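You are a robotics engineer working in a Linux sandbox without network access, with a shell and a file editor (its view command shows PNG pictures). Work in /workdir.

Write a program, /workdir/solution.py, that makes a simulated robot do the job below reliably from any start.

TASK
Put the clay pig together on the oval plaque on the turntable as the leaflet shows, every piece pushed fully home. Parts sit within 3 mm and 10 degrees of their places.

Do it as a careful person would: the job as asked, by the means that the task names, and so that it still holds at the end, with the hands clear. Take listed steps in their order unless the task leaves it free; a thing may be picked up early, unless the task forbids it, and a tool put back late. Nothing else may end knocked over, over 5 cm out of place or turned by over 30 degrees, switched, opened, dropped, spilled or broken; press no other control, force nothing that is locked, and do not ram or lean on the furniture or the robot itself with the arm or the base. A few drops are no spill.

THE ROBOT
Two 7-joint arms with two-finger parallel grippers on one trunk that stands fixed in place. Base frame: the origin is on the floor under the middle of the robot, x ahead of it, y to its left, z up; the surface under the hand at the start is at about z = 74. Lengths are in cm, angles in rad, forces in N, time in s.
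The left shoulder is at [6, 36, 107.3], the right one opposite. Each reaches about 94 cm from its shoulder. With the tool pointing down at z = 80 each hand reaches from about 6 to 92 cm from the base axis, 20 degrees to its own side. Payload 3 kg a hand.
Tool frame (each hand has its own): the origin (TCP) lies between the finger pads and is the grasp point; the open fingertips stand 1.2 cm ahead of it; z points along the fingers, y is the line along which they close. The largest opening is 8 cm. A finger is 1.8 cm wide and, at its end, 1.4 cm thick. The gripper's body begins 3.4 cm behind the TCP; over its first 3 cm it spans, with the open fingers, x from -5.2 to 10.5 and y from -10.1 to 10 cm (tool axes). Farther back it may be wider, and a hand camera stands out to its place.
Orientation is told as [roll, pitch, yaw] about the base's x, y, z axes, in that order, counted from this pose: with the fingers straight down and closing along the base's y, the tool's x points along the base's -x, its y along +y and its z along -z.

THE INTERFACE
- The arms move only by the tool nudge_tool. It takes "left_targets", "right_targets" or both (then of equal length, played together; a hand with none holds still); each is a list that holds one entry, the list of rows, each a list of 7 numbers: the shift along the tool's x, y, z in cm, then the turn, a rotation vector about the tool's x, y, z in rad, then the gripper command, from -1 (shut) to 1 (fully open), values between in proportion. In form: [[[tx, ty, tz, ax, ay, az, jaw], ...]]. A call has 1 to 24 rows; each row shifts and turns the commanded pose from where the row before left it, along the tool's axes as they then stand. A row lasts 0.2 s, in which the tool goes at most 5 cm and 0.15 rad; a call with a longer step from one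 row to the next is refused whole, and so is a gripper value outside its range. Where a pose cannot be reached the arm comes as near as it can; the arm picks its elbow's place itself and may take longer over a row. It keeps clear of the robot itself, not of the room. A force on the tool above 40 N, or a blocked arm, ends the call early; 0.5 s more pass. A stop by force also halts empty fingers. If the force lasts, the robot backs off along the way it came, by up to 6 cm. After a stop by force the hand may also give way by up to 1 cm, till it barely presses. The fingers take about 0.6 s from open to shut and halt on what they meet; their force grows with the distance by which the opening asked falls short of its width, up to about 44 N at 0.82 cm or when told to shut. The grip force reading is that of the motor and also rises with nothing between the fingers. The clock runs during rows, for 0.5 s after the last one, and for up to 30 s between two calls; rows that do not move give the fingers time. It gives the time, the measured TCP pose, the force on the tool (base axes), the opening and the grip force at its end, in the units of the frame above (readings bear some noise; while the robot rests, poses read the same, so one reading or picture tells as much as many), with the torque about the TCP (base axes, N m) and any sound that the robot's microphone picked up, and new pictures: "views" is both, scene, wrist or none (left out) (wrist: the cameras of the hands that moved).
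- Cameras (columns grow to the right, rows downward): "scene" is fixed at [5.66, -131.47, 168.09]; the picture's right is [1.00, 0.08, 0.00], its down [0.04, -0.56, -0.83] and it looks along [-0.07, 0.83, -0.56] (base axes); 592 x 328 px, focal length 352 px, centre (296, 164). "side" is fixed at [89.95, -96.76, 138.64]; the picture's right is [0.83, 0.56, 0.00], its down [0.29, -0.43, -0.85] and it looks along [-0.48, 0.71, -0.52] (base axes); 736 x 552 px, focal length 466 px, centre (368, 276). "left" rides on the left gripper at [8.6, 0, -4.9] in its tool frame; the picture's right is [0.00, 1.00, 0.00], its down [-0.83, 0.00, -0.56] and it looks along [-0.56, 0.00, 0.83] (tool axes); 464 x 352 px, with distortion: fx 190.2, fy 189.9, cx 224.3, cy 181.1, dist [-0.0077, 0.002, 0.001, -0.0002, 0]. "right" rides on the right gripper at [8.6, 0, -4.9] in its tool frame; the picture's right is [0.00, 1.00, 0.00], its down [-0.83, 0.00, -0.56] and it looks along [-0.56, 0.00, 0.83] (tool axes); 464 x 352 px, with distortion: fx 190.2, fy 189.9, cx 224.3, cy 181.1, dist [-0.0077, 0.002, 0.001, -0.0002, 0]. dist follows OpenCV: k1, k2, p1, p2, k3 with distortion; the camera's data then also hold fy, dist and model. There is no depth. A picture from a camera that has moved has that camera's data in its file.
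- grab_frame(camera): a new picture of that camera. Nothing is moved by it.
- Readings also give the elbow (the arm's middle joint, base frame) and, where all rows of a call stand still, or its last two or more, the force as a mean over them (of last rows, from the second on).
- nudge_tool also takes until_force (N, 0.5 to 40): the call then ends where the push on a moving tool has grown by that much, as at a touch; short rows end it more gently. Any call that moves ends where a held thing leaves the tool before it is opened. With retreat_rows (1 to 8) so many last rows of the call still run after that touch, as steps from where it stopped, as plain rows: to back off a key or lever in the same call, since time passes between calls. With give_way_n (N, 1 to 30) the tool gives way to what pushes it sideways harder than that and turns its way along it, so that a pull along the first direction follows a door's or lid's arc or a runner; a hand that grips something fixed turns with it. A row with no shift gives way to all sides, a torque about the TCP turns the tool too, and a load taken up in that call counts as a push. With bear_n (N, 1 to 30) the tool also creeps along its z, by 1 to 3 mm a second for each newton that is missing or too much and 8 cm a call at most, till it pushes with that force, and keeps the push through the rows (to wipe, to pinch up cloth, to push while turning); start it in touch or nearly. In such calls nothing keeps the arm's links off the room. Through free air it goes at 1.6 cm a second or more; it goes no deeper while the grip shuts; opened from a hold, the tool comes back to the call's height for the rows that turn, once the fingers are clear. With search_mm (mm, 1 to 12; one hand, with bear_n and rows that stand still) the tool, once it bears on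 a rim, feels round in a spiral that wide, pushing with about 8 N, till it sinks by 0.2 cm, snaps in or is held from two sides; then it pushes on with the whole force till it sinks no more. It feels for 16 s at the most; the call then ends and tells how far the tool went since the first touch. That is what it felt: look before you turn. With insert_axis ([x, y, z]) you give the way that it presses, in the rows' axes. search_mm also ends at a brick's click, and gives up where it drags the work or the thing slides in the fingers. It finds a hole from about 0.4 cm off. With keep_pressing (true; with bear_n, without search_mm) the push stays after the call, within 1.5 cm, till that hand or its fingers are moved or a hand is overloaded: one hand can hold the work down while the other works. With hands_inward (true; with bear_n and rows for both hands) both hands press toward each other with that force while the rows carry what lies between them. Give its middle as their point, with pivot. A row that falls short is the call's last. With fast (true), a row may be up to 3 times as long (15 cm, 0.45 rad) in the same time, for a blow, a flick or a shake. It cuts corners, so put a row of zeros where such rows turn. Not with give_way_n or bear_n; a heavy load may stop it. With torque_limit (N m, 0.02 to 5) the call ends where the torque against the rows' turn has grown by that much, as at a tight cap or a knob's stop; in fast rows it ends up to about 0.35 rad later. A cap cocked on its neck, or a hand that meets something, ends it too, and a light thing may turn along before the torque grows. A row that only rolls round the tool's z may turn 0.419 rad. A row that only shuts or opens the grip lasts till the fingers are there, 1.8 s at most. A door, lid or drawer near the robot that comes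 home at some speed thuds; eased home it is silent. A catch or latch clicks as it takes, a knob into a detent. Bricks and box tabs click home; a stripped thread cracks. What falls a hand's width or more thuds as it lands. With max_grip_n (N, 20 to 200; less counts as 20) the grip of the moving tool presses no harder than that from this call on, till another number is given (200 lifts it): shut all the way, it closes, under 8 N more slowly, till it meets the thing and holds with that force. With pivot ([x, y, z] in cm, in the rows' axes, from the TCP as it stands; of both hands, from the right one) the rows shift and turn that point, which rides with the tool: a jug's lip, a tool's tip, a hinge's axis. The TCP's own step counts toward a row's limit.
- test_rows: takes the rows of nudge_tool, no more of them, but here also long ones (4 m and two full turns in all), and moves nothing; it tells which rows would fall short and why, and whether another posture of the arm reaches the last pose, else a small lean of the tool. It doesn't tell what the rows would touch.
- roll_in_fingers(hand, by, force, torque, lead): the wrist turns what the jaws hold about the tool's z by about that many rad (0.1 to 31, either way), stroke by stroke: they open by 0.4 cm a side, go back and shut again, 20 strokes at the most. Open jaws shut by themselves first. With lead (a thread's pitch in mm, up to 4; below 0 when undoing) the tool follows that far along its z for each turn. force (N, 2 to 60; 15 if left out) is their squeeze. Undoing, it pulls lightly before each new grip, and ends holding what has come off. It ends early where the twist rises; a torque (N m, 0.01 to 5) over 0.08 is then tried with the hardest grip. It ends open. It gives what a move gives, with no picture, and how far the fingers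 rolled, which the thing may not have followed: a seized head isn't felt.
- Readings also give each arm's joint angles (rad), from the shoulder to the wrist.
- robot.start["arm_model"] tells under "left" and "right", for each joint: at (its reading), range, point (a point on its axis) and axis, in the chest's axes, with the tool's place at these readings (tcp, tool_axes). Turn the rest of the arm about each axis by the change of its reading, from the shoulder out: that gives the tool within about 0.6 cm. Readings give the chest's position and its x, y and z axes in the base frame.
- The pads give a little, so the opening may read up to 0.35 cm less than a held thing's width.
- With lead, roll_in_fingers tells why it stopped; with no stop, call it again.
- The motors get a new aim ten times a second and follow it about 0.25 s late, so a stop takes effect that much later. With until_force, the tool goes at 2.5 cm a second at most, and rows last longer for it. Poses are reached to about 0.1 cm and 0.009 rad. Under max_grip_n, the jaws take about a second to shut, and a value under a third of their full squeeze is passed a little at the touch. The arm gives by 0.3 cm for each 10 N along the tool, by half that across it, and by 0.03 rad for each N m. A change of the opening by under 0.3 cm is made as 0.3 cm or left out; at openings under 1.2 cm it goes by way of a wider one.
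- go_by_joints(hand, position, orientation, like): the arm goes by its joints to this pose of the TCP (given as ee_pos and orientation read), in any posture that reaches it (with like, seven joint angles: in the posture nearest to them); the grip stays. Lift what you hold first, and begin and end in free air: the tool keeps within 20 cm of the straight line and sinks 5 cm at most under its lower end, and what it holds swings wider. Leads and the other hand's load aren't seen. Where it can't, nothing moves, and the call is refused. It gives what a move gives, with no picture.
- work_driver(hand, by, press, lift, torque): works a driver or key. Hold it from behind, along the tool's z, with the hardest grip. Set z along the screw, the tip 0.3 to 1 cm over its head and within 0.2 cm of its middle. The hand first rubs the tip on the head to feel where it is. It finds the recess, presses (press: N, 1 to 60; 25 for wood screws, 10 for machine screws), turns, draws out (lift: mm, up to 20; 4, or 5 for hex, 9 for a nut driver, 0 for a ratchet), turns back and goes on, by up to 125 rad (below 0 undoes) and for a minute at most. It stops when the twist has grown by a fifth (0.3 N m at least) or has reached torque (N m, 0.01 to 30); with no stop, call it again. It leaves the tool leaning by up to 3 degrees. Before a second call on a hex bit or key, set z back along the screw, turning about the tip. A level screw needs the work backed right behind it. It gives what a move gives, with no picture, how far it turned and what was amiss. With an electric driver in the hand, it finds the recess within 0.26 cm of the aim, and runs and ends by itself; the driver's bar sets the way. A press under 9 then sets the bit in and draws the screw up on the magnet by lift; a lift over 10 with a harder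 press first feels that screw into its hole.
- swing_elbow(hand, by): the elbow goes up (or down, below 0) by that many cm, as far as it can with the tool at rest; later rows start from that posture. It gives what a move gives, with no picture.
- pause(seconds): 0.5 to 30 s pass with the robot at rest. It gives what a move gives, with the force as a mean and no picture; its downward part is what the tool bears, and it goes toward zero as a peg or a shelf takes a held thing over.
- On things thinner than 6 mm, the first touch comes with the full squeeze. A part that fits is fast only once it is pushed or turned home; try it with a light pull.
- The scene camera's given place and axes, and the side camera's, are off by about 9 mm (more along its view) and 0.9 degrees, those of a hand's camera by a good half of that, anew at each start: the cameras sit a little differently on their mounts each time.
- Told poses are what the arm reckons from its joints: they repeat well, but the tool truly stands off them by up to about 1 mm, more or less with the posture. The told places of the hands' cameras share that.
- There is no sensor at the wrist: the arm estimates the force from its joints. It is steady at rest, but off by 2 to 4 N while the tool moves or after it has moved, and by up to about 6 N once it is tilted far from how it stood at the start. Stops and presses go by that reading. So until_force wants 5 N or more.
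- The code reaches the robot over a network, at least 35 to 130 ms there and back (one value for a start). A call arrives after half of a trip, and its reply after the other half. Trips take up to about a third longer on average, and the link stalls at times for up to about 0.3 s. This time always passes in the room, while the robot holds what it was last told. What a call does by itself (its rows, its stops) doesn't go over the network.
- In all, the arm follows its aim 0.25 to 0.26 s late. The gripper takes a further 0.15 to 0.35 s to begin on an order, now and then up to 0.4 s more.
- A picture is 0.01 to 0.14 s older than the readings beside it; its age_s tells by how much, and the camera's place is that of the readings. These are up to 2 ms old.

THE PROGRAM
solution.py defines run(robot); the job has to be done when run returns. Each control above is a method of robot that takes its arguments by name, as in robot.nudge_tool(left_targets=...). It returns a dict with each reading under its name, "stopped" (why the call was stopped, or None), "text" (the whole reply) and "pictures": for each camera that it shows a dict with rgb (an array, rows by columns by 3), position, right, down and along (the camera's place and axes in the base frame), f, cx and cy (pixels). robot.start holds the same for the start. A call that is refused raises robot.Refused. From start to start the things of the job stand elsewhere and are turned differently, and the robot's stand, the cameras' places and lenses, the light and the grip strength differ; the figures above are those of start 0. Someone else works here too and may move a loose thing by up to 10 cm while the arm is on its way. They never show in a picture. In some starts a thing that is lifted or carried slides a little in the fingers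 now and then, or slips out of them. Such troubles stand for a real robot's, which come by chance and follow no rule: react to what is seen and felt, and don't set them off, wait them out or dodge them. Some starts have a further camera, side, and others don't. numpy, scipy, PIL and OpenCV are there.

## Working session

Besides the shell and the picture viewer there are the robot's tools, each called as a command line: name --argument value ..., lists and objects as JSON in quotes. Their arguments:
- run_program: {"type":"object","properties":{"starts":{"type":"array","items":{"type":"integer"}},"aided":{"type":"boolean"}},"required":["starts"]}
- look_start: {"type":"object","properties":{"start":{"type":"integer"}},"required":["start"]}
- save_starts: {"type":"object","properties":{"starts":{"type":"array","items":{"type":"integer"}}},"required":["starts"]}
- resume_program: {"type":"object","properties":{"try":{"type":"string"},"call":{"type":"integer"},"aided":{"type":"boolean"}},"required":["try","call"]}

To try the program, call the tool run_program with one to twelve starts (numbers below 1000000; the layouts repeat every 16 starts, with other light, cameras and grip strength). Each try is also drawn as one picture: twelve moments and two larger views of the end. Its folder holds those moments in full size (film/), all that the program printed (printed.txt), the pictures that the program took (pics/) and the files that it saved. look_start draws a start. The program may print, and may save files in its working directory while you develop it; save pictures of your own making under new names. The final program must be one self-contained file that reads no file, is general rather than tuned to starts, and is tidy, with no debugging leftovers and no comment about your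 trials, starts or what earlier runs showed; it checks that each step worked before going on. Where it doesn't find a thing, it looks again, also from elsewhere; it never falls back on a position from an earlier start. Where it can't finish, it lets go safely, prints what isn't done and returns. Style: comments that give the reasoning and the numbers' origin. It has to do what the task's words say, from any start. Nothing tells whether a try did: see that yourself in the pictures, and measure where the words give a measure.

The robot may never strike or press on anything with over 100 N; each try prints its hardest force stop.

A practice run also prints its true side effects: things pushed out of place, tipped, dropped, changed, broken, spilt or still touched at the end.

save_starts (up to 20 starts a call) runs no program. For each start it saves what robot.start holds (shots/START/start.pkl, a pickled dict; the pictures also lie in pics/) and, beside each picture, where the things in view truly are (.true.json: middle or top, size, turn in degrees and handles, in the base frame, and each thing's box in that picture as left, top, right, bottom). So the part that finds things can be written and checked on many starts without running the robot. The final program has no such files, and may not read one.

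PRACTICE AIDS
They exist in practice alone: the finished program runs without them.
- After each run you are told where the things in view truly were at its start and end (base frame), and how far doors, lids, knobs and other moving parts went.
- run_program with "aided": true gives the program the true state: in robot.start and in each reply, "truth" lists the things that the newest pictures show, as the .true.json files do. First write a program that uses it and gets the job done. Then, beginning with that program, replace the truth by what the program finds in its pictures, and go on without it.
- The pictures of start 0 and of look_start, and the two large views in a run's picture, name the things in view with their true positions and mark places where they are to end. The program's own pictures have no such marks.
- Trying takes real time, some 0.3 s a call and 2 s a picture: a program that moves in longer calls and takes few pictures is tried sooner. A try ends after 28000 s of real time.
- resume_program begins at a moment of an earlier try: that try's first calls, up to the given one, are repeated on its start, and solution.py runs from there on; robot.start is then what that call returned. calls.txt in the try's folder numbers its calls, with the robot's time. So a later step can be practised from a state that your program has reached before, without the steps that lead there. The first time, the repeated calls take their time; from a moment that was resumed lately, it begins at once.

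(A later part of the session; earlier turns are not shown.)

```bash
cd /workdir; for d in $(ls -d runs/* | tail -4); do echo $d; grep -v '^#' $d/log.txt; tail -2 $d/log.txt | head -1 | cut -c1-40; done
```

```text
runs/013_start0
real 37.279651165008545 08:08:31
#23   34.7 r go_by  -> [57.45, -8.38, 90
runs/013_start2
setback a pose is out of reach 7 12
real 28.679681539535522 08:08:23
#20   26.3 r go_by  -> [52.47, -18.29, 9
runs/013_start4
setback a pose is out of reach 9 35
setback a pose is out of reach 7 12
setback a pose is out of reach 9 35
setback a pose is out of reach 7 12
real 21.229400634765625 08:08:15
#13   19.6 r go_by  -> [62.41, -3.3, 90.
runs/013_start7
real 36.246079206466675 08:08:31
#23   32.6 r go_by  -> [52.45, -3.29, 90
```

```bash
cd /workdir; ls; wc -l src/* dev/*
```

```text
__pycache__
build_x
dev
fakerun
lastlog
log.txt
pics
runs
shots
solution.py
src
start0
tool_truth.py
v
   96 src/a_maths.py
   89 src/b_kin.py
   82 src/c_solid.py
  112 src/d_parts.py
  203 src/e_view.py
  133 src/f_room.py
  174 src/g_rig.py
  141 src/h_plan.py
   62 dev/base.py
   40 dev/cal1.py
   17 dev/e1.py
   11 dev/e2.py
   20 dev/e3.py
   33 dev/e4.py
   25 dev/e5.py
   21 dev/e6.py
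   11 dev/e7.py
   14 dev/e8.py
   14 dev/e9.py
   25 dev/fake.py
   34 dev/geo.py
   20 dev/layouts.py
   45 dev/meas1.py
   17 dev/ortho0.py
   18 dev/plan_all.py
   36 dev/sf1.py
   26 dev/sf2.py
   73 dev/shapefit.py
   20 dev/sph.py
   19 dev/t_kin.py
   55 dev/x_base.py
  108 dev/y_base.py
 1794 total
```

```bash
cd /workdir; cat src/a_maths.py src/b_kin.py src/c_solid.py src/d_parts.py
```

```text
import itertools
from dataclasses import dataclass, field

import cv2
import numpy as np
from scipy import interpolate, ndimage, optimize
from scipy.sparse.csgraph import shortest_path
from scipy.spatial import ConvexHull
from scipy.spatial.transform import Rotation

# ----------------------------------------------------------------------------------------------
# Poses: 4 x 4 matrices, cm and rad
# ----------------------------------------------------------------------------------------------
DEG = np.pi / 180
EX, EY, EZ = np.eye(3)
TOOL_DOWN = np.diag([-1.0, 1.0, -1.0])      # the tool's axes at roll = pitch = yaw = 0
HANDS = ("left", "right")


def unit(v):
    v = np.asarray(v, float)
    return v / np.maximum(np.linalg.norm(v, axis=-1, keepdims=True), 1e-12)


def turn(vector):
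    return Rotation.from_rotvec(np.asarray(vector, float)).as_matrix()


def turn_vector(matrix):
    return Rotation.from_matrix(matrix).as_rotvec()


def about(axis, angles):
    """Rotation matrices about coordinate axis 0, 1 or 2, for an array of angles."""
    angles = np.asarray(angles, float)
    i, j = (axis + 1) % 3, (axis + 2) % 3
    out = np.zeros(angles.shape + (3, 3))
    out[..., axis, axis] = 1
    out[..., i, i] = out[..., j, j] = np.cos(angles)
    out[..., j, i] = np.sin(angles)
    out[..., i, j] = -out[..., j, i]
    return out


def pose(rot=np.eye(3), at=(0, 0, 0)):
    rot, at = np.asarray(rot, float), np.asarray(at, float)
    out = np.zeros(np.broadcast_shapes(rot.shape[:-2], at.shape[:-1]) + (4, 4))
    out[..., :3, :3], out[..., :3, 3], out[..., 3, 3] = rot, at, 1
    return out


def inverse(T):
    rot = np.swapaxes(T[..., :3, :3], -1, -2)
    return pose(rot, -(rot @ T[..., :3, 3:])[..., 0])


def place(T, points):
    """The points (n x 3, or one) as they lie when their frame has the pose T (one, or a stack)."""
    points = np.asarray(points, float)
    if points.ndim == 1:
        return T[..., :3, :3] @ points + T[..., :3, 3]
    return points @ np.swapaxes(T[..., :3, :3], -1, -2) + T[..., None, :3, 3]


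def shifted(T, by):
    out = np.array(T)
    out[..., :3, 3] += by
    return out


def frame_from(z, x_near):
    """Axes with the given z, and x as near as may be to x_near."""
    z = unit(z)
    y = unit(np.cross(z, x_near))
    return np.stack([np.cross(y, z), y, np.broadcast_to(z, y.shape)], -1)


def angle_between(a, b):
    return np.arccos(np.clip(np.sum(unit(a) * unit(b), -1), -1, 1))


def turn_between(A, B):
    return np.arccos(np.clip((np.sum(A[..., :3, :3] * B[..., :3, :3], (-1, -2)) - 1) / 2, -1, 1))


def wrap(angle):
    return (angle + np.pi) % (2 * np.pi) - np.pi


def blend(A, B, shares):
    """Poses on the straight way from A to B."""
    shares = np.asarray(shares, float)[:, None]
    swing = turn_vector(A[:3, :3].T @ B[:3, :3])
    return pose(A[:3, :3] @ turn(shares * swing), A[:3, 3] + shares * (B[:3, 3] - A[:3, 3]))


# ----------------------------------------------------------------------------------------------
# The arms' kinematics. The lengths are those of robot.start["arm_model"] with all joints at zero,
# where the arm stands straight up and its joints turn about z, y, z, y, z, y, z.
# ----------------------------------------------------------------------------------------------
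UPPER_ARM = np.array([8.25, 0, 31.6])       # shoulder to elbow
FOREARM = np.array([-8.25, 0, 38.4])        # elbow to wrist
WRIST_TO_TCP = np.array([-8.8, 0, 20.7])
JOINT_MARGIN = 0.12                         # kept from each joint's end, so that short moves still fit


class Arm:
    def __init__(self, hand, start):
        model = start["arm_model"][hand]
        self.hand = hand
        self.side = 1 if hand == "left" else -1
        self.shoulder = np.add(start["chest position"], model["point"][0])
        self.sign = np.where(np.arange(7) % 2, 1, np.sign(model["axis"][0][2]))
        self.low, self.high = np.array(model["range"]).T

    def links(self, q):
        """The frames of the elbow, the forearm's end, the wrist and the tool, for joint angles q."""
        a = np.asarray(q) * self.sign
        upper = about(2, a[..., 0]) @ about(1, a[..., 1]) @ about(2, a[..., 2])
        lower = upper @ about(1, a[..., 3])
        twisted = lower @ about(2, a[..., 4])
        wrist = twisted @ about(1, a[..., 5])
        elbow_at = self.shoulder + upper @ UPPER_ARM
        wrist_at = elbow_at + lower @ FOREARM
        return (pose(lower, elbow_at), pose(twisted, wrist_at), pose(wrist, wrist_at),
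                pose(wrist @ about(2, a[..., 6]), wrist_at + wrist @ WRIST_TO_TCP))

    def tool(self, q):
        return self.links(q)[3]

    def postures(self, T, samples=110):
        """All joint angles that give the tool the pose T. With the last joint fixed the rest
        follows in closed form, so that joint is stepped through its range."""
        last = np.linspace(self.low[6], self.high[6], samples) * self.sign[6]
        wrist = T[:3, :3] @ about(2, -last)
        reach = T[:3, 3] - wrist @ WRIST_TO_TCP - self.shoulder
        upper, fore = np.linalg.norm(UPPER_ARM), np.linalg.norm(FOREARM)
        cosine = (np.sum(reach ** 2, 1) - upper ** 2 - fore ** 2) / (2 * upper * fore)
        bend = (np.arccos(np.clip(cosine, -1, 1)) + np.arctan2(UPPER_ARM[0], UPPER_ARM[2])
                - np.arctan2(FOREARM[0], FOREARM[2]))
        in_forearm = about(1, -bend) @ UPPER_ARM + FOREARM
        in_wrist = np.einsum("nji,nj->ni", wrist, reach)
        sine = -in_wrist[:, 1] / np.minimum(in_forearm[:, 0], -1e-6)
        keep = np.flatnonzero((np.abs(cosine) < 0.985) & (np.abs(sine) < 1))   # never quite stretched
        twist = np.arcsin(sine[keep])
        twist, keep = np.r_[twist, wrap(np.pi - twist)], np.r_[keep, keep]
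        nod = wrap(np.arctan2(in_forearm[keep, 0] * np.cos(twist), in_forearm[keep, 2])
                   - np.arctan2(in_wrist[keep, 0], in_wrist[keep, 2]))
        r = wrist[keep] @ about(1, -nod) @ about(2, -twist) @ about(1, -bend[keep])
        lean = np.arccos(np.clip(r[:, 2, 2], -1, 1))
        first, third = np.arctan2(r[:, 1, 2], r[:, 0, 2]), np.arctan2(r[:, 2, 1], -r[:, 2, 0])
        rest = np.c_[bend[keep], twist, nod, last[keep]]
        q = np.r_[np.c_[first, lean, third, rest],
                  np.c_[wrap(first + np.pi), -lean, wrap(third + np.pi), rest]] * self.sign
        return q[np.all((q > self.low + JOINT_MARGIN) & (q < self.high - JOINT_MARGIN), 1)]

    def awkwardness(self, q):
        """Small for an elbow that stands up over the line from shoulder to wrist, for an arm that is
        not stretched and for joints far from their ends."""
        room = np.minimum(q - self.low, self.high - q)
        return (0.5 * q[..., 0] ** 2 + 0.8 * q[..., 2] ** 2 + 0.3 * q[..., 4] ** 2
                + 6 * np.sum(np.maximum(0.5 - room, 0) ** 2, -1)
                + 6 * np.maximum(1.15 - q[..., 3], 0) ** 2)

    def follow(self, q, poses):
        """Joint angles along a run of tool poses when each step moves the joints least, as the
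        robot's own straight moves roughly do; None where that leaves the joints' ranges."""
        out = []
        for T in poses:
            for _ in range(8):
                near = self.tool(q + np.r_[np.zeros((1, 7)), 1e-4 * np.eye(7)])
                miss = np.c_[(T[:3, 3] - near[:, :3, 3]) / 30,
                             turn_vector(T[:3, :3] @ np.swapaxes(near[:, :3, :3], 1, 2))]
                if np.linalg.norm(miss[0]) < 1e-3:
                    break
                slope = (miss[0] - miss[1:]).T / 1e-4
                q = q + slope.T @ np.linalg.solve(slope @ slope.T + 1e-4 * np.eye(6), miss[0])
            else:
                return None
            if np.any(q < self.low + 0.03) or np.any(q > self.high - 0.03) or q[3] < 0.7:
                return None
            out.append(q)
        return np.array(out)


# ----------------------------------------------------------------------------------------------
# Shapes: every thing is a few convex solids, each of one colour
# ----------------------------------------------------------------------------------------------
def skin_of(triangles, spacing):
    """Points on the triangles, one to each cell of a grid that fine."""
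    n = int(np.linalg.norm(triangles - np.roll(triangles, 1, 1), axis=2).max() / spacing) + 1
    shares = np.array([(i, j, n - i - j) for i in range(n + 1) for j in range(n + 1 - i)]) / n
    points = np.r_[triangles.reshape(-1, 3), (shares @ triangles).reshape(-1, 3)]
    return points[np.unique(np.round(points / spacing), axis=0, return_index=True)[1]].astype(np.float32)


class Solid:
    def __init__(self, points, colour):
        hull = ConvexHull(points)
        self.points, self.colour = np.asarray(points, float)[hull.vertices], colour
        self.planes = np.unique(hull.equations.round(5), axis=0)
        self.middle = (self.points.min(0) + self.points.max(0)) / 2
        self.radius = np.linalg.norm(self.points - self.middle, axis=1).max()
        self.skin = skin_of(hull.points[hull.simplices], 0.3 if self.radius < 6 else 0.6)

    def entry(self, origin, rays):
        """How far along each unit ray from origin the solid begins; infinite where it is missed."""
        out = np.full(len(rays), np.inf)
        along = rays @ (self.middle - origin)
        near = np.sum((self.middle - origin) ** 2) - along ** 2 < self.radius ** 2
        if near.any():
            slope = rays[near] @ self.planes[:, :3].T
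            t = -(self.planes[:, :3] @ origin + self.planes[:, 3]) / np.where(slope == 0, 1e-12, slope)
            first, last = np.where(slope < 0, t, -np.inf).max(1), np.where(slope >= 0, t, np.inf).min(1)
            out[near] = np.where((first < last) & (last > 0), first, np.inf)
        return out


def lathe(profile, stretch=1.0, sides=28, rings=0):
    """Points of a shape turned about z from (height, radius) pairs; stretch scales its y."""
    z, r = np.array(profile, float).T
    if rings:
        steps = np.linspace(0, len(z) - 1, rings)
        z, r = interpolate.CubicSpline(np.arange(len(z)), np.c_[z, r])(steps).T
    a = 2 * np.pi * np.arange(sides) / sides
    return np.stack([np.outer(r, np.cos(a)), stretch * np.outer(r, np.sin(a)),
                     np.outer(z, np.ones(sides))], -1).reshape(-1, 3)


def ball(at, radii):
    a = np.linspace(0.15, np.pi - 0.15, 7)
    return lathe(np.c_[np.cos(a), np.sin(a)], sides=12) * radii * 1.015 + at


def box(low, high):
    return np.array(list(itertools.product(*zip(low, high))), float)


def cut(points, faces):
    """The points, with those beyond the faces (poses, z outward) drawn in toward the middle."""
    centre = points.mean(0)
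    for face in faces:
        over = (points - centre) @ face[:3, 2] / ((face[:3, 3] - centre) @ face[:3, 2])
        points = centre + (points - centre) / np.maximum(over, 1)[:, None]
    return points


def mark(face, radius, stretch=1.0, sides=14):
    """A dark spot on a face: the mouth of a hole or a painted mark."""
    return Solid(place(face, lathe([(0, radius), (0.03, radius)], stretch, sides)), "dark")


def face_at(at, azimuth, elevation):
    """A face of the pig, which looks along -y; azimuth 90 is its +x side (degrees). The face's z
    points outward and its x lies level, or across the pig where it faces sideways or up."""
    a, e = azimuth * DEG, elevation * DEG
    out = np.array([np.sin(a) * np.cos(e), -np.cos(a) * np.cos(e), np.sin(e)])
    return pose(frame_from(out, EX), at)


@dataclass(eq=False)
class Thing:
    kind: str
    solids: list
    T: np.ndarray


# ----------------------------------------------------------------------------------------------
# The kit. Sizes are the parts' outlines as the hand cameras show them; profiles are (height,
# radius). A part's origin is the middle of the face that it sits on, its z points away from that
# face, and the pig looks along -y.
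# ----------------------------------------------------------------------------------------------
DOWEL = 1.22                # how far dowels and pegs stand out
DOWEL_RADIUS = 0.275
HOLE_RADIUS = 0.29
PLAQUE_TOP, ROD_TOP, ROD_AT = 1.32, 10.0, 1.2
BODY_TOP, COLLAR_TOP, HEAD_TOP = 5.51, 1.155, 4.68
PEGS = {"trotter": [(2.62, -3.62), (-2.62, -3.62)], "apple": [(5.74, 0)]}
ARM_FACES = [face_at((s * 1.70, -1.58, 3.63), s * 46, 25.5) for s in (1, -1)]
TAIL_FACE = face_at((0, 2.6, 1.8), 180, 18)
EAR_FACES = [face_at((s * 1.945, 0, 3.81), s * 90, 41) for s in (1, -1)]
SNOUT_FACE = face_at((0, -2.37, 2.17), 0, 20)
HAT_FACE = pose(at=(0, 0, HEAD_TOP))
UNDERSIDE = pose(about(0, np.pi))


def rounded(profile, stretch=1.0, sides=28):
    return lathe(profile, stretch, sides, rings=2 * len(profile) - 1)


def pin(foot, tip):
    """A dowel or peg on the z axis, chamfered at its tip."""
    shoulder = tip - 0.19 * np.sign(tip - foot)
    return lathe([(foot, DOWEL_RADIUS), (shoulder, DOWEL_RADIUS), (tip, DOWEL_RADIUS - 0.125)], sides=16)


def make_shapes():
    dowel = Solid(pin(0, -DOWEL), "wood")
    torso = cut(rounded([(0, 1.85), (0.6, 2.49), (1.4, 2.77), (2.3, 2.79), (3.3, 2.70), (4.4, 2.35),
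                         (BODY_TOP, 1.58)], sides=48), ARM_FACES)
    head_faces = EAR_FACES + [SNOUT_FACE, HAT_FACE]
    skull = cut(rounded([(0, 1.55), (0.5, 2.09), (1.2, 2.53), (2.1, 2.73), (3.1, 2.585), (4.0, 2.16),
                         (HEAD_TOP + 0.02, 1.23)], sides=48), head_faces)
    rod = np.r_[box((-0.4, -0.4, PLAQUE_TOP), (0.4, 0.4, ROD_TOP - 0.25)),
                box((-0.17, -0.17, ROD_TOP - 0.1), (0.17, 0.17, ROD_TOP))]
    return {
        "plaque": [Solid(lathe([(0, 7.93), (PLAQUE_TOP - 0.35, 7.93), (PLAQUE_TOP, 7.63)], 0.784, 48), "white"),
                   Solid(rod + (0, ROD_AT, 0), "wood")]
        + [Solid(pin(0, 1.27) + (*at, PLAQUE_TOP), "wood") for at in PEGS["trotter"] + PEGS["apple"]],
        "body": [Solid(cut(torso, [TAIL_FACE]), "clay"),
                 Solid(torso[(torso[:, 2] > 3.7) & (torso[:, 1] > 0)], "clay"),
                 mark(pose(about(2, np.pi / 4), (0, 0, BODY_TOP)), 0.594, sides=4)]
        + [mark(face, HOLE_RADIUS) for face in ARM_FACES + [TAIL_FACE]],
        "head": [Solid(skull, "clay")] + [mark(face, HOLE_RADIUS) for face in head_faces]
        + [Solid(ball((s * 1.147, -2.05, 3.6), 0.235), "dark") for s in (1, -1)],
        "collar": [Solid(rounded([(0, 1.79), (0.58, 2.1), (COLLAR_TOP, 1.875)]), "red"),
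                   mark(pose(at=(0, 0, COLLAR_TOP)), 0.63), mark(UNDERSIDE, 0.63)],
        "apple": [Solid(rounded([(0, 0.86), (0.4, 1.09), (1.0, 1.29), (1.6, 1.32), (2.16, 1.1), (2.43, 0.6),
                                 (2.5, 0.05)]), "red"),
                  Solid(ball((0, 0, 2.62), (0.13, 0.13, 0.35)), "dark"), mark(UNDERSIDE, HOLE_RADIUS)],
        "trotter": [Solid(rounded([(0, 0.9), (0.4, 1.12), (0.9, 1.21), (1.4, 1.15), (1.9, 0.86), (2.12, 0.42),
                                   (2.2, 0.03)], 1.364), "clay"), mark(UNDERSIDE, HOLE_RADIUS)],
        "arm": [Solid(rounded([(0, 0.70), (0.7, 0.83), (1.5, 0.865), (2.1, 0.83), (2.69, 0.68), (2.94, 0.35),
                               (3.04, 0.03)]), "clay"), dowel],
        "ear": [Solid(rounded([(0, 0.856), (0.4, 1.02), (0.9, 1.09), (1.5, 0.99), (2.1, 0.67), (2.72, 0.17)],
                              0.55), "clay"), dowel],
        "snout": [Solid(rounded([(0, 1.04), (0.73, 1.146), (1.46, 1.01)]), "clay"), dowel]
        + [mark(pose(at=(s * 0.42, 0, 1.46)), 0.2, 1.45) for s in (1, -1)],
        "tail": [Solid(lathe([(0, 0.65), (2.19, 0.667)]), "clay"), dowel],
        "hat": [Solid(rounded([(0, 0.90), (0.5, 0.90), (1.1, 0.85), (1.7, 0.70), (2.4, 0.45)]), "red"), dowel,
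                Solid(lathe([(2.4, 0.45), (2.8, 0.2)]), "red"), Solid(ball((0, 0, 2.99), 0.28), "white")],
    }


SHAPES = make_shapes()


@dataclass
class Kind:
    waist: float            # the height at which the part is widest, and so is gripped
    width: float            # across x there
    depth: float            # across y there
    turns: int              # in how many turns about z it looks the same; 0 for a round part
    stroke: float           # how far it slides from the first touch till it is home


KINDS = {
    "body": Kind(2.9, 5.5, 5.5, 1, ROD_TOP - PLAQUE_TOP),
    "apple": Kind(1.35, 2.6, 2.6, 0, 1.27),
    "trotter": Kind(1.0, 2.35, 3.2, 1, 1.27),
    "arm": Kind(1.5, 1.68, 1.68, 0, DOWEL),
    "collar": Kind(0.6, 4.1, 4.1, 0, ROD_TOP - PLAQUE_TOP - BODY_TOP),
    "tail": Kind(1.15, 1.35, 1.35, 0, DOWEL),
    "head": Kind(2.15, 5.35, 5.35, 1, ROD_TOP - PLAQUE_TOP - BODY_TOP - COLLAR_TOP),
    "snout": Kind(0.73, 2.25, 2.25, 2, DOWEL),
    "ear": Kind(0.95, 2.13, 1.2, 2, DOWEL),
    "hat": Kind(0.6, 1.8, 1.8, 0, DOWEL),
}


def make_steps():
    """The leaflet's order: each part's kind and its place in the plaque's frame."""
    body = pose(at=(0, ROD_AT, PLAQUE_TOP))
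    collar = shifted(body, BODY_TOP * EZ)
    head = shifted(collar, COLLAR_TOP * EZ)
    return ([("body", body)]
            + [(kind, pose(at=(*at, PLAQUE_TOP))) for kind in ("apple", "trotter") for at in PEGS[kind]]
            + [("arm", body @ face) for face in ARM_FACES]
            + [("collar", collar), ("tail", body @ TAIL_FACE), ("head", head), ("snout", head @ SNOUT_FACE)]
            + [("ear", head @ face) for face in EAR_FACES] + [("hat", head @ HAT_FACE)])


STEPS = make_steps()


def thing_at(kind, T):
    return Thing(kind, SHAPES[kind], T)
```

```bash
cd /workdir; cat src/e_view.py src/f_room.py
```

```text
# ----------------------------------------------------------------------------------------------
# Pictures, and fitting shapes to their edges
# ----------------------------------------------------------------------------------------------
def step(x):
    return 0.5 + 0.5 * np.tanh(x)


class View:
    """A hand camera's picture. Colours are told by ratios, which shade leaves alone: warmth,
    log(R / B), is 0.6 on the wood and 0.1 on the clay; redness is 0 on both and 0.27 on red parts."""

    def __init__(self, picture, mount=np.eye(4), balance=(1, 1, 1)):
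        axes = np.array([picture["right"], picture["down"], picture["along"]], float).T
        self.told = pose(Rotation.from_matrix(axes).as_matrix(), picture["position"])
        self.T = self.told @ mount
        self.focal = np.array([picture["f"], picture.get("fy", picture["f"])])
        self.centre = np.array([picture["cx"], picture["cy"]])
        self.dist = np.array(picture.get("dist", np.zeros(5)), float)
        self.rgb = picture["rgb"] * np.array(balance, np.float32)
        self.size = np.array(self.rgb.shape[1::-1])
        self.screens = []           # the fingers: things that hide others in this picture only

    def project(self, points, T=None):
        """Pixels of points given in the base frame, or in a frame with the pose T."""
        p = place(inverse(self.T) if T is None else inverse(self.T) @ T, points)
        return self.pixels(p)

    def pixels(self, p):
        depth = np.maximum(p[..., 2], 0.5)
        x, y = p[..., 0] / depth, p[..., 1] / depth
        k1, k2, p1, p2, k3 = self.dist
        r = np.minimum(x * x + y * y, 4)
        grow = 1 + r * (k1 + r * (k2 + r * k3))
        return np.stack([x * grow + 2 * p1 * x * y + p2 * (r + 2 * x * x),
                         y * grow + p1 * (r + 2 * y * y) + 2 * p2 * x * y], -1) * self.focal + self.centre

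    def rays(self, pixels):
        flat = (pixels - self.centre) / self.focal
        for _ in range(2):
            flat = flat + (pixels - self.pixels(np.c_[flat, np.ones(len(flat))])) / self.focal
        return unit(np.c_[flat, np.ones(len(flat))] @ self.T[:3, :3].T)

    def holds(self, pixels, border=2):
        return np.all((pixels > border) & (pixels < self.size - 1 - border), -1)

    def sample(self, pixels, image=None):
        flat = pixels.reshape(-1, 2).astype(np.float32)
        image = self.rgb if image is None else image
        out = [cv2.remap(image, flat[None, i:i + 30000], None, cv2.INTER_LINEAR,
                         borderMode=cv2.BORDER_REPLICATE)[0] for i in range(0, len(flat), 30000)]
        return np.concatenate(out).reshape(pixels.shape[:-1] + image.shape[2:])


def tones(rgb):
    """Lightness, warmth and redness. The 6 keeps the grain of dark pixels out of the ratios."""
    r, g, b = np.moveaxis(np.log(rgb + 6), -1, 0)
    return (r + g + b) / 3, r - b, (r - g) - 0.62 * (g - b)


def looks_like(colour, light, warmth, redness):
    if colour in ("clay", "white"):
        return step((0.38 - warmth) / 0.07) * step((0.14 - redness) / 0.05)
    if colour == "red":
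        return step((redness - 0.13) / 0.05)
    if colour == "wood":
        return step((warmth - 0.27) / 0.08) * step((0.15 - redness) / 0.05)
    return np.ones_like(light)


def first_hits(things, origin, rays, but=None):
    """For each ray the distance to the first solid that it meets, and that solid's colour."""
    distance, colour = np.full(len(rays), np.inf), np.full(len(rays), "", "U5")
    for thing in things:
        own, own_rays = place(inverse(thing.T), origin), rays @ thing.T[:3, :3]
        for solid in thing.solids:
            if but is None or thing is not but[0] or solid is not but[1]:
                t = solid.entry(own, own_rays)
                colour[t < distance] = solid.colour
                distance = np.minimum(distance, t)
    return distance, colour


def outline(view, thing, others, spacing=2.0):
    """The thing's edges as they should show: points in its own frame, the outward direction in the
    picture, and the colour inside. Hidden edges are left out, and those against the same colour."""
    points, normals, colours = [np.zeros((0, 3))], [np.zeros((0, 2))], []
    eye = view.T[:3, 3]
    around = [thing] + view.screens + list(others)
    for solid in thing.solids:
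        uv = view.project(solid.points, thing.T)
        ring = cv2.convexHull(uv.astype(np.float32), returnPoints=False).ravel()
        ring = np.r_[ring, ring[0]]
        length = np.r_[0, np.cumsum(np.linalg.norm(np.diff(uv[ring], axis=0), axis=1))]
        if length[-1] < 5 or not view.holds(uv).any():
            continue
        count = int(np.clip(length[-1] / spacing, 8, 110))
        s = (np.arange(count) + 0.5) * length[-1] / count
        ahead, behind = (np.c_[[np.interp((s + d) % length[-1], length, c) for c in uv[ring].T]].T
                         for d in (0.7, -0.7))
        normal = unit((ahead - behind) @ [[0, -1], [1, 0]])
        own = np.c_[[np.interp(s, length, c) for c in solid.points[ring].T]].T
        world, pixels = place(thing.T, own), view.project(own, thing.T)
        keep = view.holds(pixels, 3)
        if not keep.any():
            continue
        own, normal, world, pixels = own[keep], normal[keep], world[keep], pixels[keep]
        far = np.linalg.norm(world - eye, axis=1)
        distance, colour = first_hits(around, eye, view.rays(np.r_[pixels, pixels + 1.5 * normal]), (thing, solid))
        (on, beside), behind = distance.reshape(2, -1), colour[len(own):]
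        keep = (on > far - 0.04) & (beside > far - 0.6) & (behind != solid.colour)
        points.append(own[keep])
        normals.append(normal[keep])
        colours += [solid.colour] * keep.sum()
    return np.concatenate(points), np.concatenate(normals), np.array(colours, "U5")


def find_edges(view, pixels, normals, colours, reach):
    """For each expected edge point: how many pixels outward the edge really is, and a weight."""
    offsets = np.arange(-np.ceil(reach) - 2, np.ceil(reach) + 2.1, 0.5)
    line = pixels[:, None] + offsets[:, None] * normals[:, None]
    beside = 0.7 * normals[:, None] @ [[0, -1], [1, 0]]
    rgb = (view.sample(line - beside) + view.sample(line + beside)) / 2
    tone = np.stack(tones(rgb), -1)
    inner, change = tone[:, 1:-7], tone[:, 6:-2] - tone[:, 2:-6]
    strength = np.linalg.norm(change * [0.8, 1.6, 3.0], axis=-1)
    for colour in set(colours):
        rows = colours == colour
        if colour == "dark":
            strength[rows] = np.maximum(change[rows, :, 0], 0)
        else:
            strength[rows] *= looks_like(colour, *np.moveaxis(inner[rows], -1, 0))
    best = np.argmax(strength * np.exp(-0.5 * (offsets[4:-4] / reach) ** 2), 1)
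    rows = np.arange(len(pixels))
    # The edge lies where the colour is halfway between those 2 px to either side.
    window = rgb[rows[:, None], best[:, None] + np.arange(9)]
    span = window[:, :2].mean(1) - window[:, -2:].mean(1)
    share = np.einsum("nsc,nc->ns", window - window[:, -2:].mean(1)[:, None], span)
    share /= np.maximum(np.sum(span ** 2, 1), 1)[:, None]
    fine = np.clip(0.5 * share[:, 1:-1].sum(1) - 1.75, -1, 1)
    return offsets[4:-4][best] + fine, step((strength[rows, best] - 0.16) / 0.06)


def match_edges(view, thing, others, reach):
    """The thing's outline points, their outward directions, where the edges are and their weights."""
    points, normals, colours = outline(view, thing, others)
    if not len(points):
        return points, normals, normals, np.zeros(0)
    pixels = view.project(points, thing.T)
    offsets, weights = find_edges(view, pixels, normals, colours, reach)
    return points, normals, pixels + offsets[:, None] * normals, weights


def belief(shift, swing, axes=np.eye(3)):
    """The weight of a first guess, from its spread along (cm) and about (rad) three axes."""
    both = np.kron(np.eye(2), axes)
    return both @ np.diag(1 / np.r_[np.broadcast_to(shift, 3), np.broadcast_to(swing, 3)] ** 2) @ both.T


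def middle(thing):
    return place(thing.T, thing.solids[0].middle)


def fit(things, views, others, beliefs, reaches=(4, 2.5, 1.5), mount_belief=None):
    """Moves the things till their outlines lie on the pictures' edges, looking as many pixels to
    either side as each of reaches says. With mount_belief the camera's seat on its hand is
    corrected too. Returns, for each thing, how many outline points found their edge, of how many."""
    count = len(things) + (mount_belief is not None)
    weight = np.zeros((6 * count, 6 * count))
    for i, block in enumerate(list(beliefs) + [mount_belief] * (mount_belief is not None)):
        weight[6 * i:6 * i + 6, 6 * i:6 * i + 6] = block
    moved = np.zeros(6 * count)
    for reach in reaches:
        matches = [(i, view, *match_edges(view, thing, [t for t in things if t is not thing] + list(others), reach))
                   for i, thing in enumerate(things) for view in views]
        for _ in range(4):
            normal, pull, tally = weight.copy(), -weight @ moved, np.zeros((len(things), 2))
            for i, view, points, normals, edges, trust in matches:
                world = place(things[i].T, points)
                p = place(inverse(view.T), world)
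                miss = np.sum((edges - view.pixels(p)) * normals, 1)
                slope = normals * view.focal / p[:, 2:]
                slope = np.c_[slope, -np.sum(slope * p[:, :2], 1) / p[:, 2]]
                in_base = slope @ view.T[:3, :3].T
                rows = np.zeros((len(p), 6 * count))
                rows[:, 6 * i:6 * i + 6] = np.c_[in_base, np.cross(world - middle(things[i]), in_base)]
                if mount_belief is not None:
                    rows[:, -6:] = -np.c_[slope, np.cross(p, slope)]
                # Wrong edges are many pixels off and right ones a fraction of one.
                w = trust / (1 + (miss / (0.4 * reach)) ** 2)
                normal += rows.T @ (w[:, None] * rows)
                pull += rows.T @ (w * miss)
                tally[i] += np.sum(trust * np.exp(-0.5 * (miss / 0.8) ** 2)), len(miss)
            change = np.linalg.solve(normal, pull)
            moved += change
            for thing, d in zip(things, change.reshape(-1, 6)):
                pivot = middle(thing)
                thing.T = pose(turn(d[3:]), pivot + d[:3]) @ shifted(thing.T, -pivot)
            if mount_belief is not None:
                for view in views:
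                    view.T = view.T @ pose(turn(change[-3:]), change[-6:-3])
    return tally


# ----------------------------------------------------------------------------------------------
# What the arms have to keep clear of
# ----------------------------------------------------------------------------------------------
TABLE_Z, BOARD_Z, BLOCK_Z, PLATE_Z = 74.0, 74.9, 76.7, 80.9
BOARD_HALF = np.array([16.0, 45.0])         # the ware board, with the turntable in its middle
PLATE_RADIUS, PLATE_THICKNESS, FOOT_RADIUS = 14.0, 1.2, 9.0
BLOCK_HALF = 8.5
BLOCK_HOLES = [(x, y) for x in (-6, 6) for y in (-6, 0, 6)] + [(0, 0)]
WALL_Y = 61.0                               # from the turntable's middle
LEAFLET_SIZE, LEAFLET_SLOPE = (42.0, 29.7), 60 * DEG

# Boxes (low and high corner) in the tool's frame; those of the palm have 3 mm to spare. A finger's
# y counts from its pad, and it thickens from 1.4 cm at the tip to 2.6 cm at the root.
FINGER = np.array([[(-0.9, 0, 0.2), (0.9, 1.6, 1.2)], [(-0.95, 0, -1.4), (0.95, 2.1, 0.2)],
                   [(-1.1, 0, -3.4), (1.1, 2.7, -1.4)]], np.float32)
PALM = np.array([[(-2.4, -10.6, -5.5), (2.4, 10.6, -3.15)], [(-3.0, -10.6, -8), (3.0, 10.6, -5.5)],
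                 [(-3.5, -10.6, -12.6), (3.5, 10.6, -8)], [(-5.5, -2.2, -9.8), (-2, 2.2, -4.2)],
                 [(6.9, -2.2, -8.9), (11.5, 2.2, -4.7)], [(3, -1.2, -10.6), (7.5, 1.2, -6.8)]], np.float32)
# Balls (x, y, z, radius) round the arm, in the four frames of Arm.links.
ARM_BALLS = [np.array(balls, float) for balls in (
    [(0, 5.5, 0, 6.3), (0, -5.5, 0, 6.3), (-6, 0, 5, 6.5), (-8.25, 0, 11, 6.2), (-8.25, 0, 17, 6)],
    [(0, 5, -17, 5), (0, 8, -11, 4), (0, 9, -6, 4), (0, 8.2, 0, 5.5), (0, 2, 0, 5.6)],
    [(-8.8, 0, -3.5, 5.2), (-8.8, 0, 2, 5.2), (-4, 0, 0, 5.8)],
    [(0, 0, -14, 4.6), (0, -6, -13, 3.0)])]
BALL_RADII = np.concatenate(ARM_BALLS)[:, 3] + 1.0


def box_skin(boxes, spacing):
    points = []
    for low, high in boxes:
        axes = [np.linspace(a, b, int((b - a) / spacing) + 2) for a, b in zip(low, high)]
        grid = np.stack(np.meshgrid(*axes), -1).reshape(-1, 3)
        points.append(grid[np.any(np.isclose(grid, low) | np.isclose(grid, high), 1)])
    return np.concatenate(points).astype(np.float32)


FINGER_SKIN, PALM_SKIN = box_skin(FINGER, 1.0), box_skin(PALM, 2.2)


def gripper_skin(gap):
    finger = FINGER_SKIN + np.float32([0, gap / 2, 0])
    return np.r_[finger, finger * np.float32([1, -1, 1]), PALM_SKIN]


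def outside_box(x, y, z, low, high):
    """How far points lie outside a box, along the axis on which they are farthest out."""
    return np.maximum(np.maximum(np.maximum(low[0] - x, x - high[0]), np.maximum(low[1] - y, y - high[1])),
                      np.maximum(low[2] - z, z - high[2]))


def outside_gripper(points, gap, fingers=True):
    """The same for the whole gripper, of points in the tool's frame."""
    x, y, z = points[..., 0], np.abs(points[..., 1]), points[..., 2]
    boxes = list(PALM) + list(FINGER + np.float32([0, gap / 2, 0])) * fingers
    return np.minimum.reduce([outside_box(x, y, z, *corners) for corners in boxes])


def arm_balls(arm, q):
    return np.concatenate([place(frame, balls[:, :3]) for frame, balls in zip(arm.links(q), ARM_BALLS)], -2)


def skin(thing):
    """Points on the thing, in its own frame."""
    return np.concatenate([solid.skin for solid in thing.solids if solid.colour != "dark"])


def clearance_to(thing, tools, gap, fingers=True, enough=2.0):
    """For each tool pose how far the gripper stays from the thing, up to enough."""
    points, out = skin(thing), np.full(len(tools), enough)
    centre = (points.min(0) + points.max(0)) / 2
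    local = (inverse(tools) @ thing.T).astype(np.float32)
    rough = outside_gripper(place(local, centre), gap, fingers) - np.linalg.norm(points - centre, axis=1).max()
    near = np.flatnonzero(rough < enough)
    for some in np.array_split(near, len(near) * len(points) // 100000 + 1) if len(near) else ():
        out[some] = np.minimum(outside_gripper(place(local[some], points), gap, fingers).min(1), enough)
    return out


class Room:
    """The furniture as boxes and discs, and the kit as things."""

    def __init__(self, centre):
        self.centre = np.array(centre[:2], float)       # of the turntable's plate
        self.board = self.centre.copy()
        self.block = None
        self.leaflet = None         # the middle of its lower edge; z up the sheet, x into it
        self.plaque = None
        self.built, self.loose = [], []

    def things(self):
        return [self.plaque] * (self.plaque is not None) + self.built + self.loose

    def distance(self, points):
        """How far the points are from the furniture."""
        x, y, z = np.moveaxis(points, -1, 0)
        radius = np.hypot(x - np.float32(self.centre[0]), y - np.float32(self.centre[1]))
        boxes = [(np.eye(4), np.r_[self.board - BOARD_HALF, 0], np.r_[self.board + BOARD_HALF, BOARD_Z])]
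        if self.block is not None:
            boxes.append((self.block, (-BLOCK_HALF, -BLOCK_HALF, -9), (BLOCK_HALF, BLOCK_HALF, 0)))
        if self.leaflet is not None:    # with 0.7 cm to spare
            half = LEAFLET_SIZE[0] / 2 + 0.7
            boxes.append((self.leaflet, (-0.7, -half, -0.7), (25, half, LEAFLET_SIZE[1] + 0.7)))
        return np.minimum.reduce(
            [z - TABLE_Z, np.float32(self.board[1] + WALL_Y) - y,
             np.maximum(radius - PLATE_RADIUS - 0.2, np.abs(z - PLATE_Z + PLATE_THICKNESS / 2) - PLATE_THICKNESS / 2),
             np.maximum(radius - FOOT_RADIUS, z - PLATE_Z)]
            + [outside_box(*np.moveaxis(place(inverse(T).astype(np.float32), points), -1, 0),
                           np.float32(low), np.float32(high)) for T, low, high in boxes])

    def clearance(self, tools, gap, but=(), floor=-np.inf):
        """For each tool pose how far the gripper stays from everything; poses that fall under floor
        are not looked at further."""
        points, out = gripper_skin(gap), np.zeros(len(tools))
        for i in range(0, len(tools), 200):
            out[i:i + 200] = self.distance(place(tools[i:i + 200].astype(np.float32), points)).min(1)
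        for thing in self.things():
            alive = out > floor
            if thing not in but and alive.any():
                out[alive] = np.minimum(out[alive], clearance_to(thing, tools[alive], gap))
        return out

    def ball_clearance(self, centres, radii):
        """The same for sets of balls, of which the last axis but one runs through a set."""
        out = self.distance(centres)
        bounds = [place(thing.T, solid.points) for thing in self.things() for solid in thing.solids
                  if solid.colour != "dark"]
        if bounds:
            low, high = np.array([(p.min(0), p.max(0)) for p in bounds]).swapaxes(0, 1)
            beyond = np.maximum(np.maximum(low - centres[..., None, :], centres[..., None, :] - high), 0)
            out = np.minimum(out, np.linalg.norm(beyond, axis=-1).min(-1))
        return (out - radii).min(-1)
```

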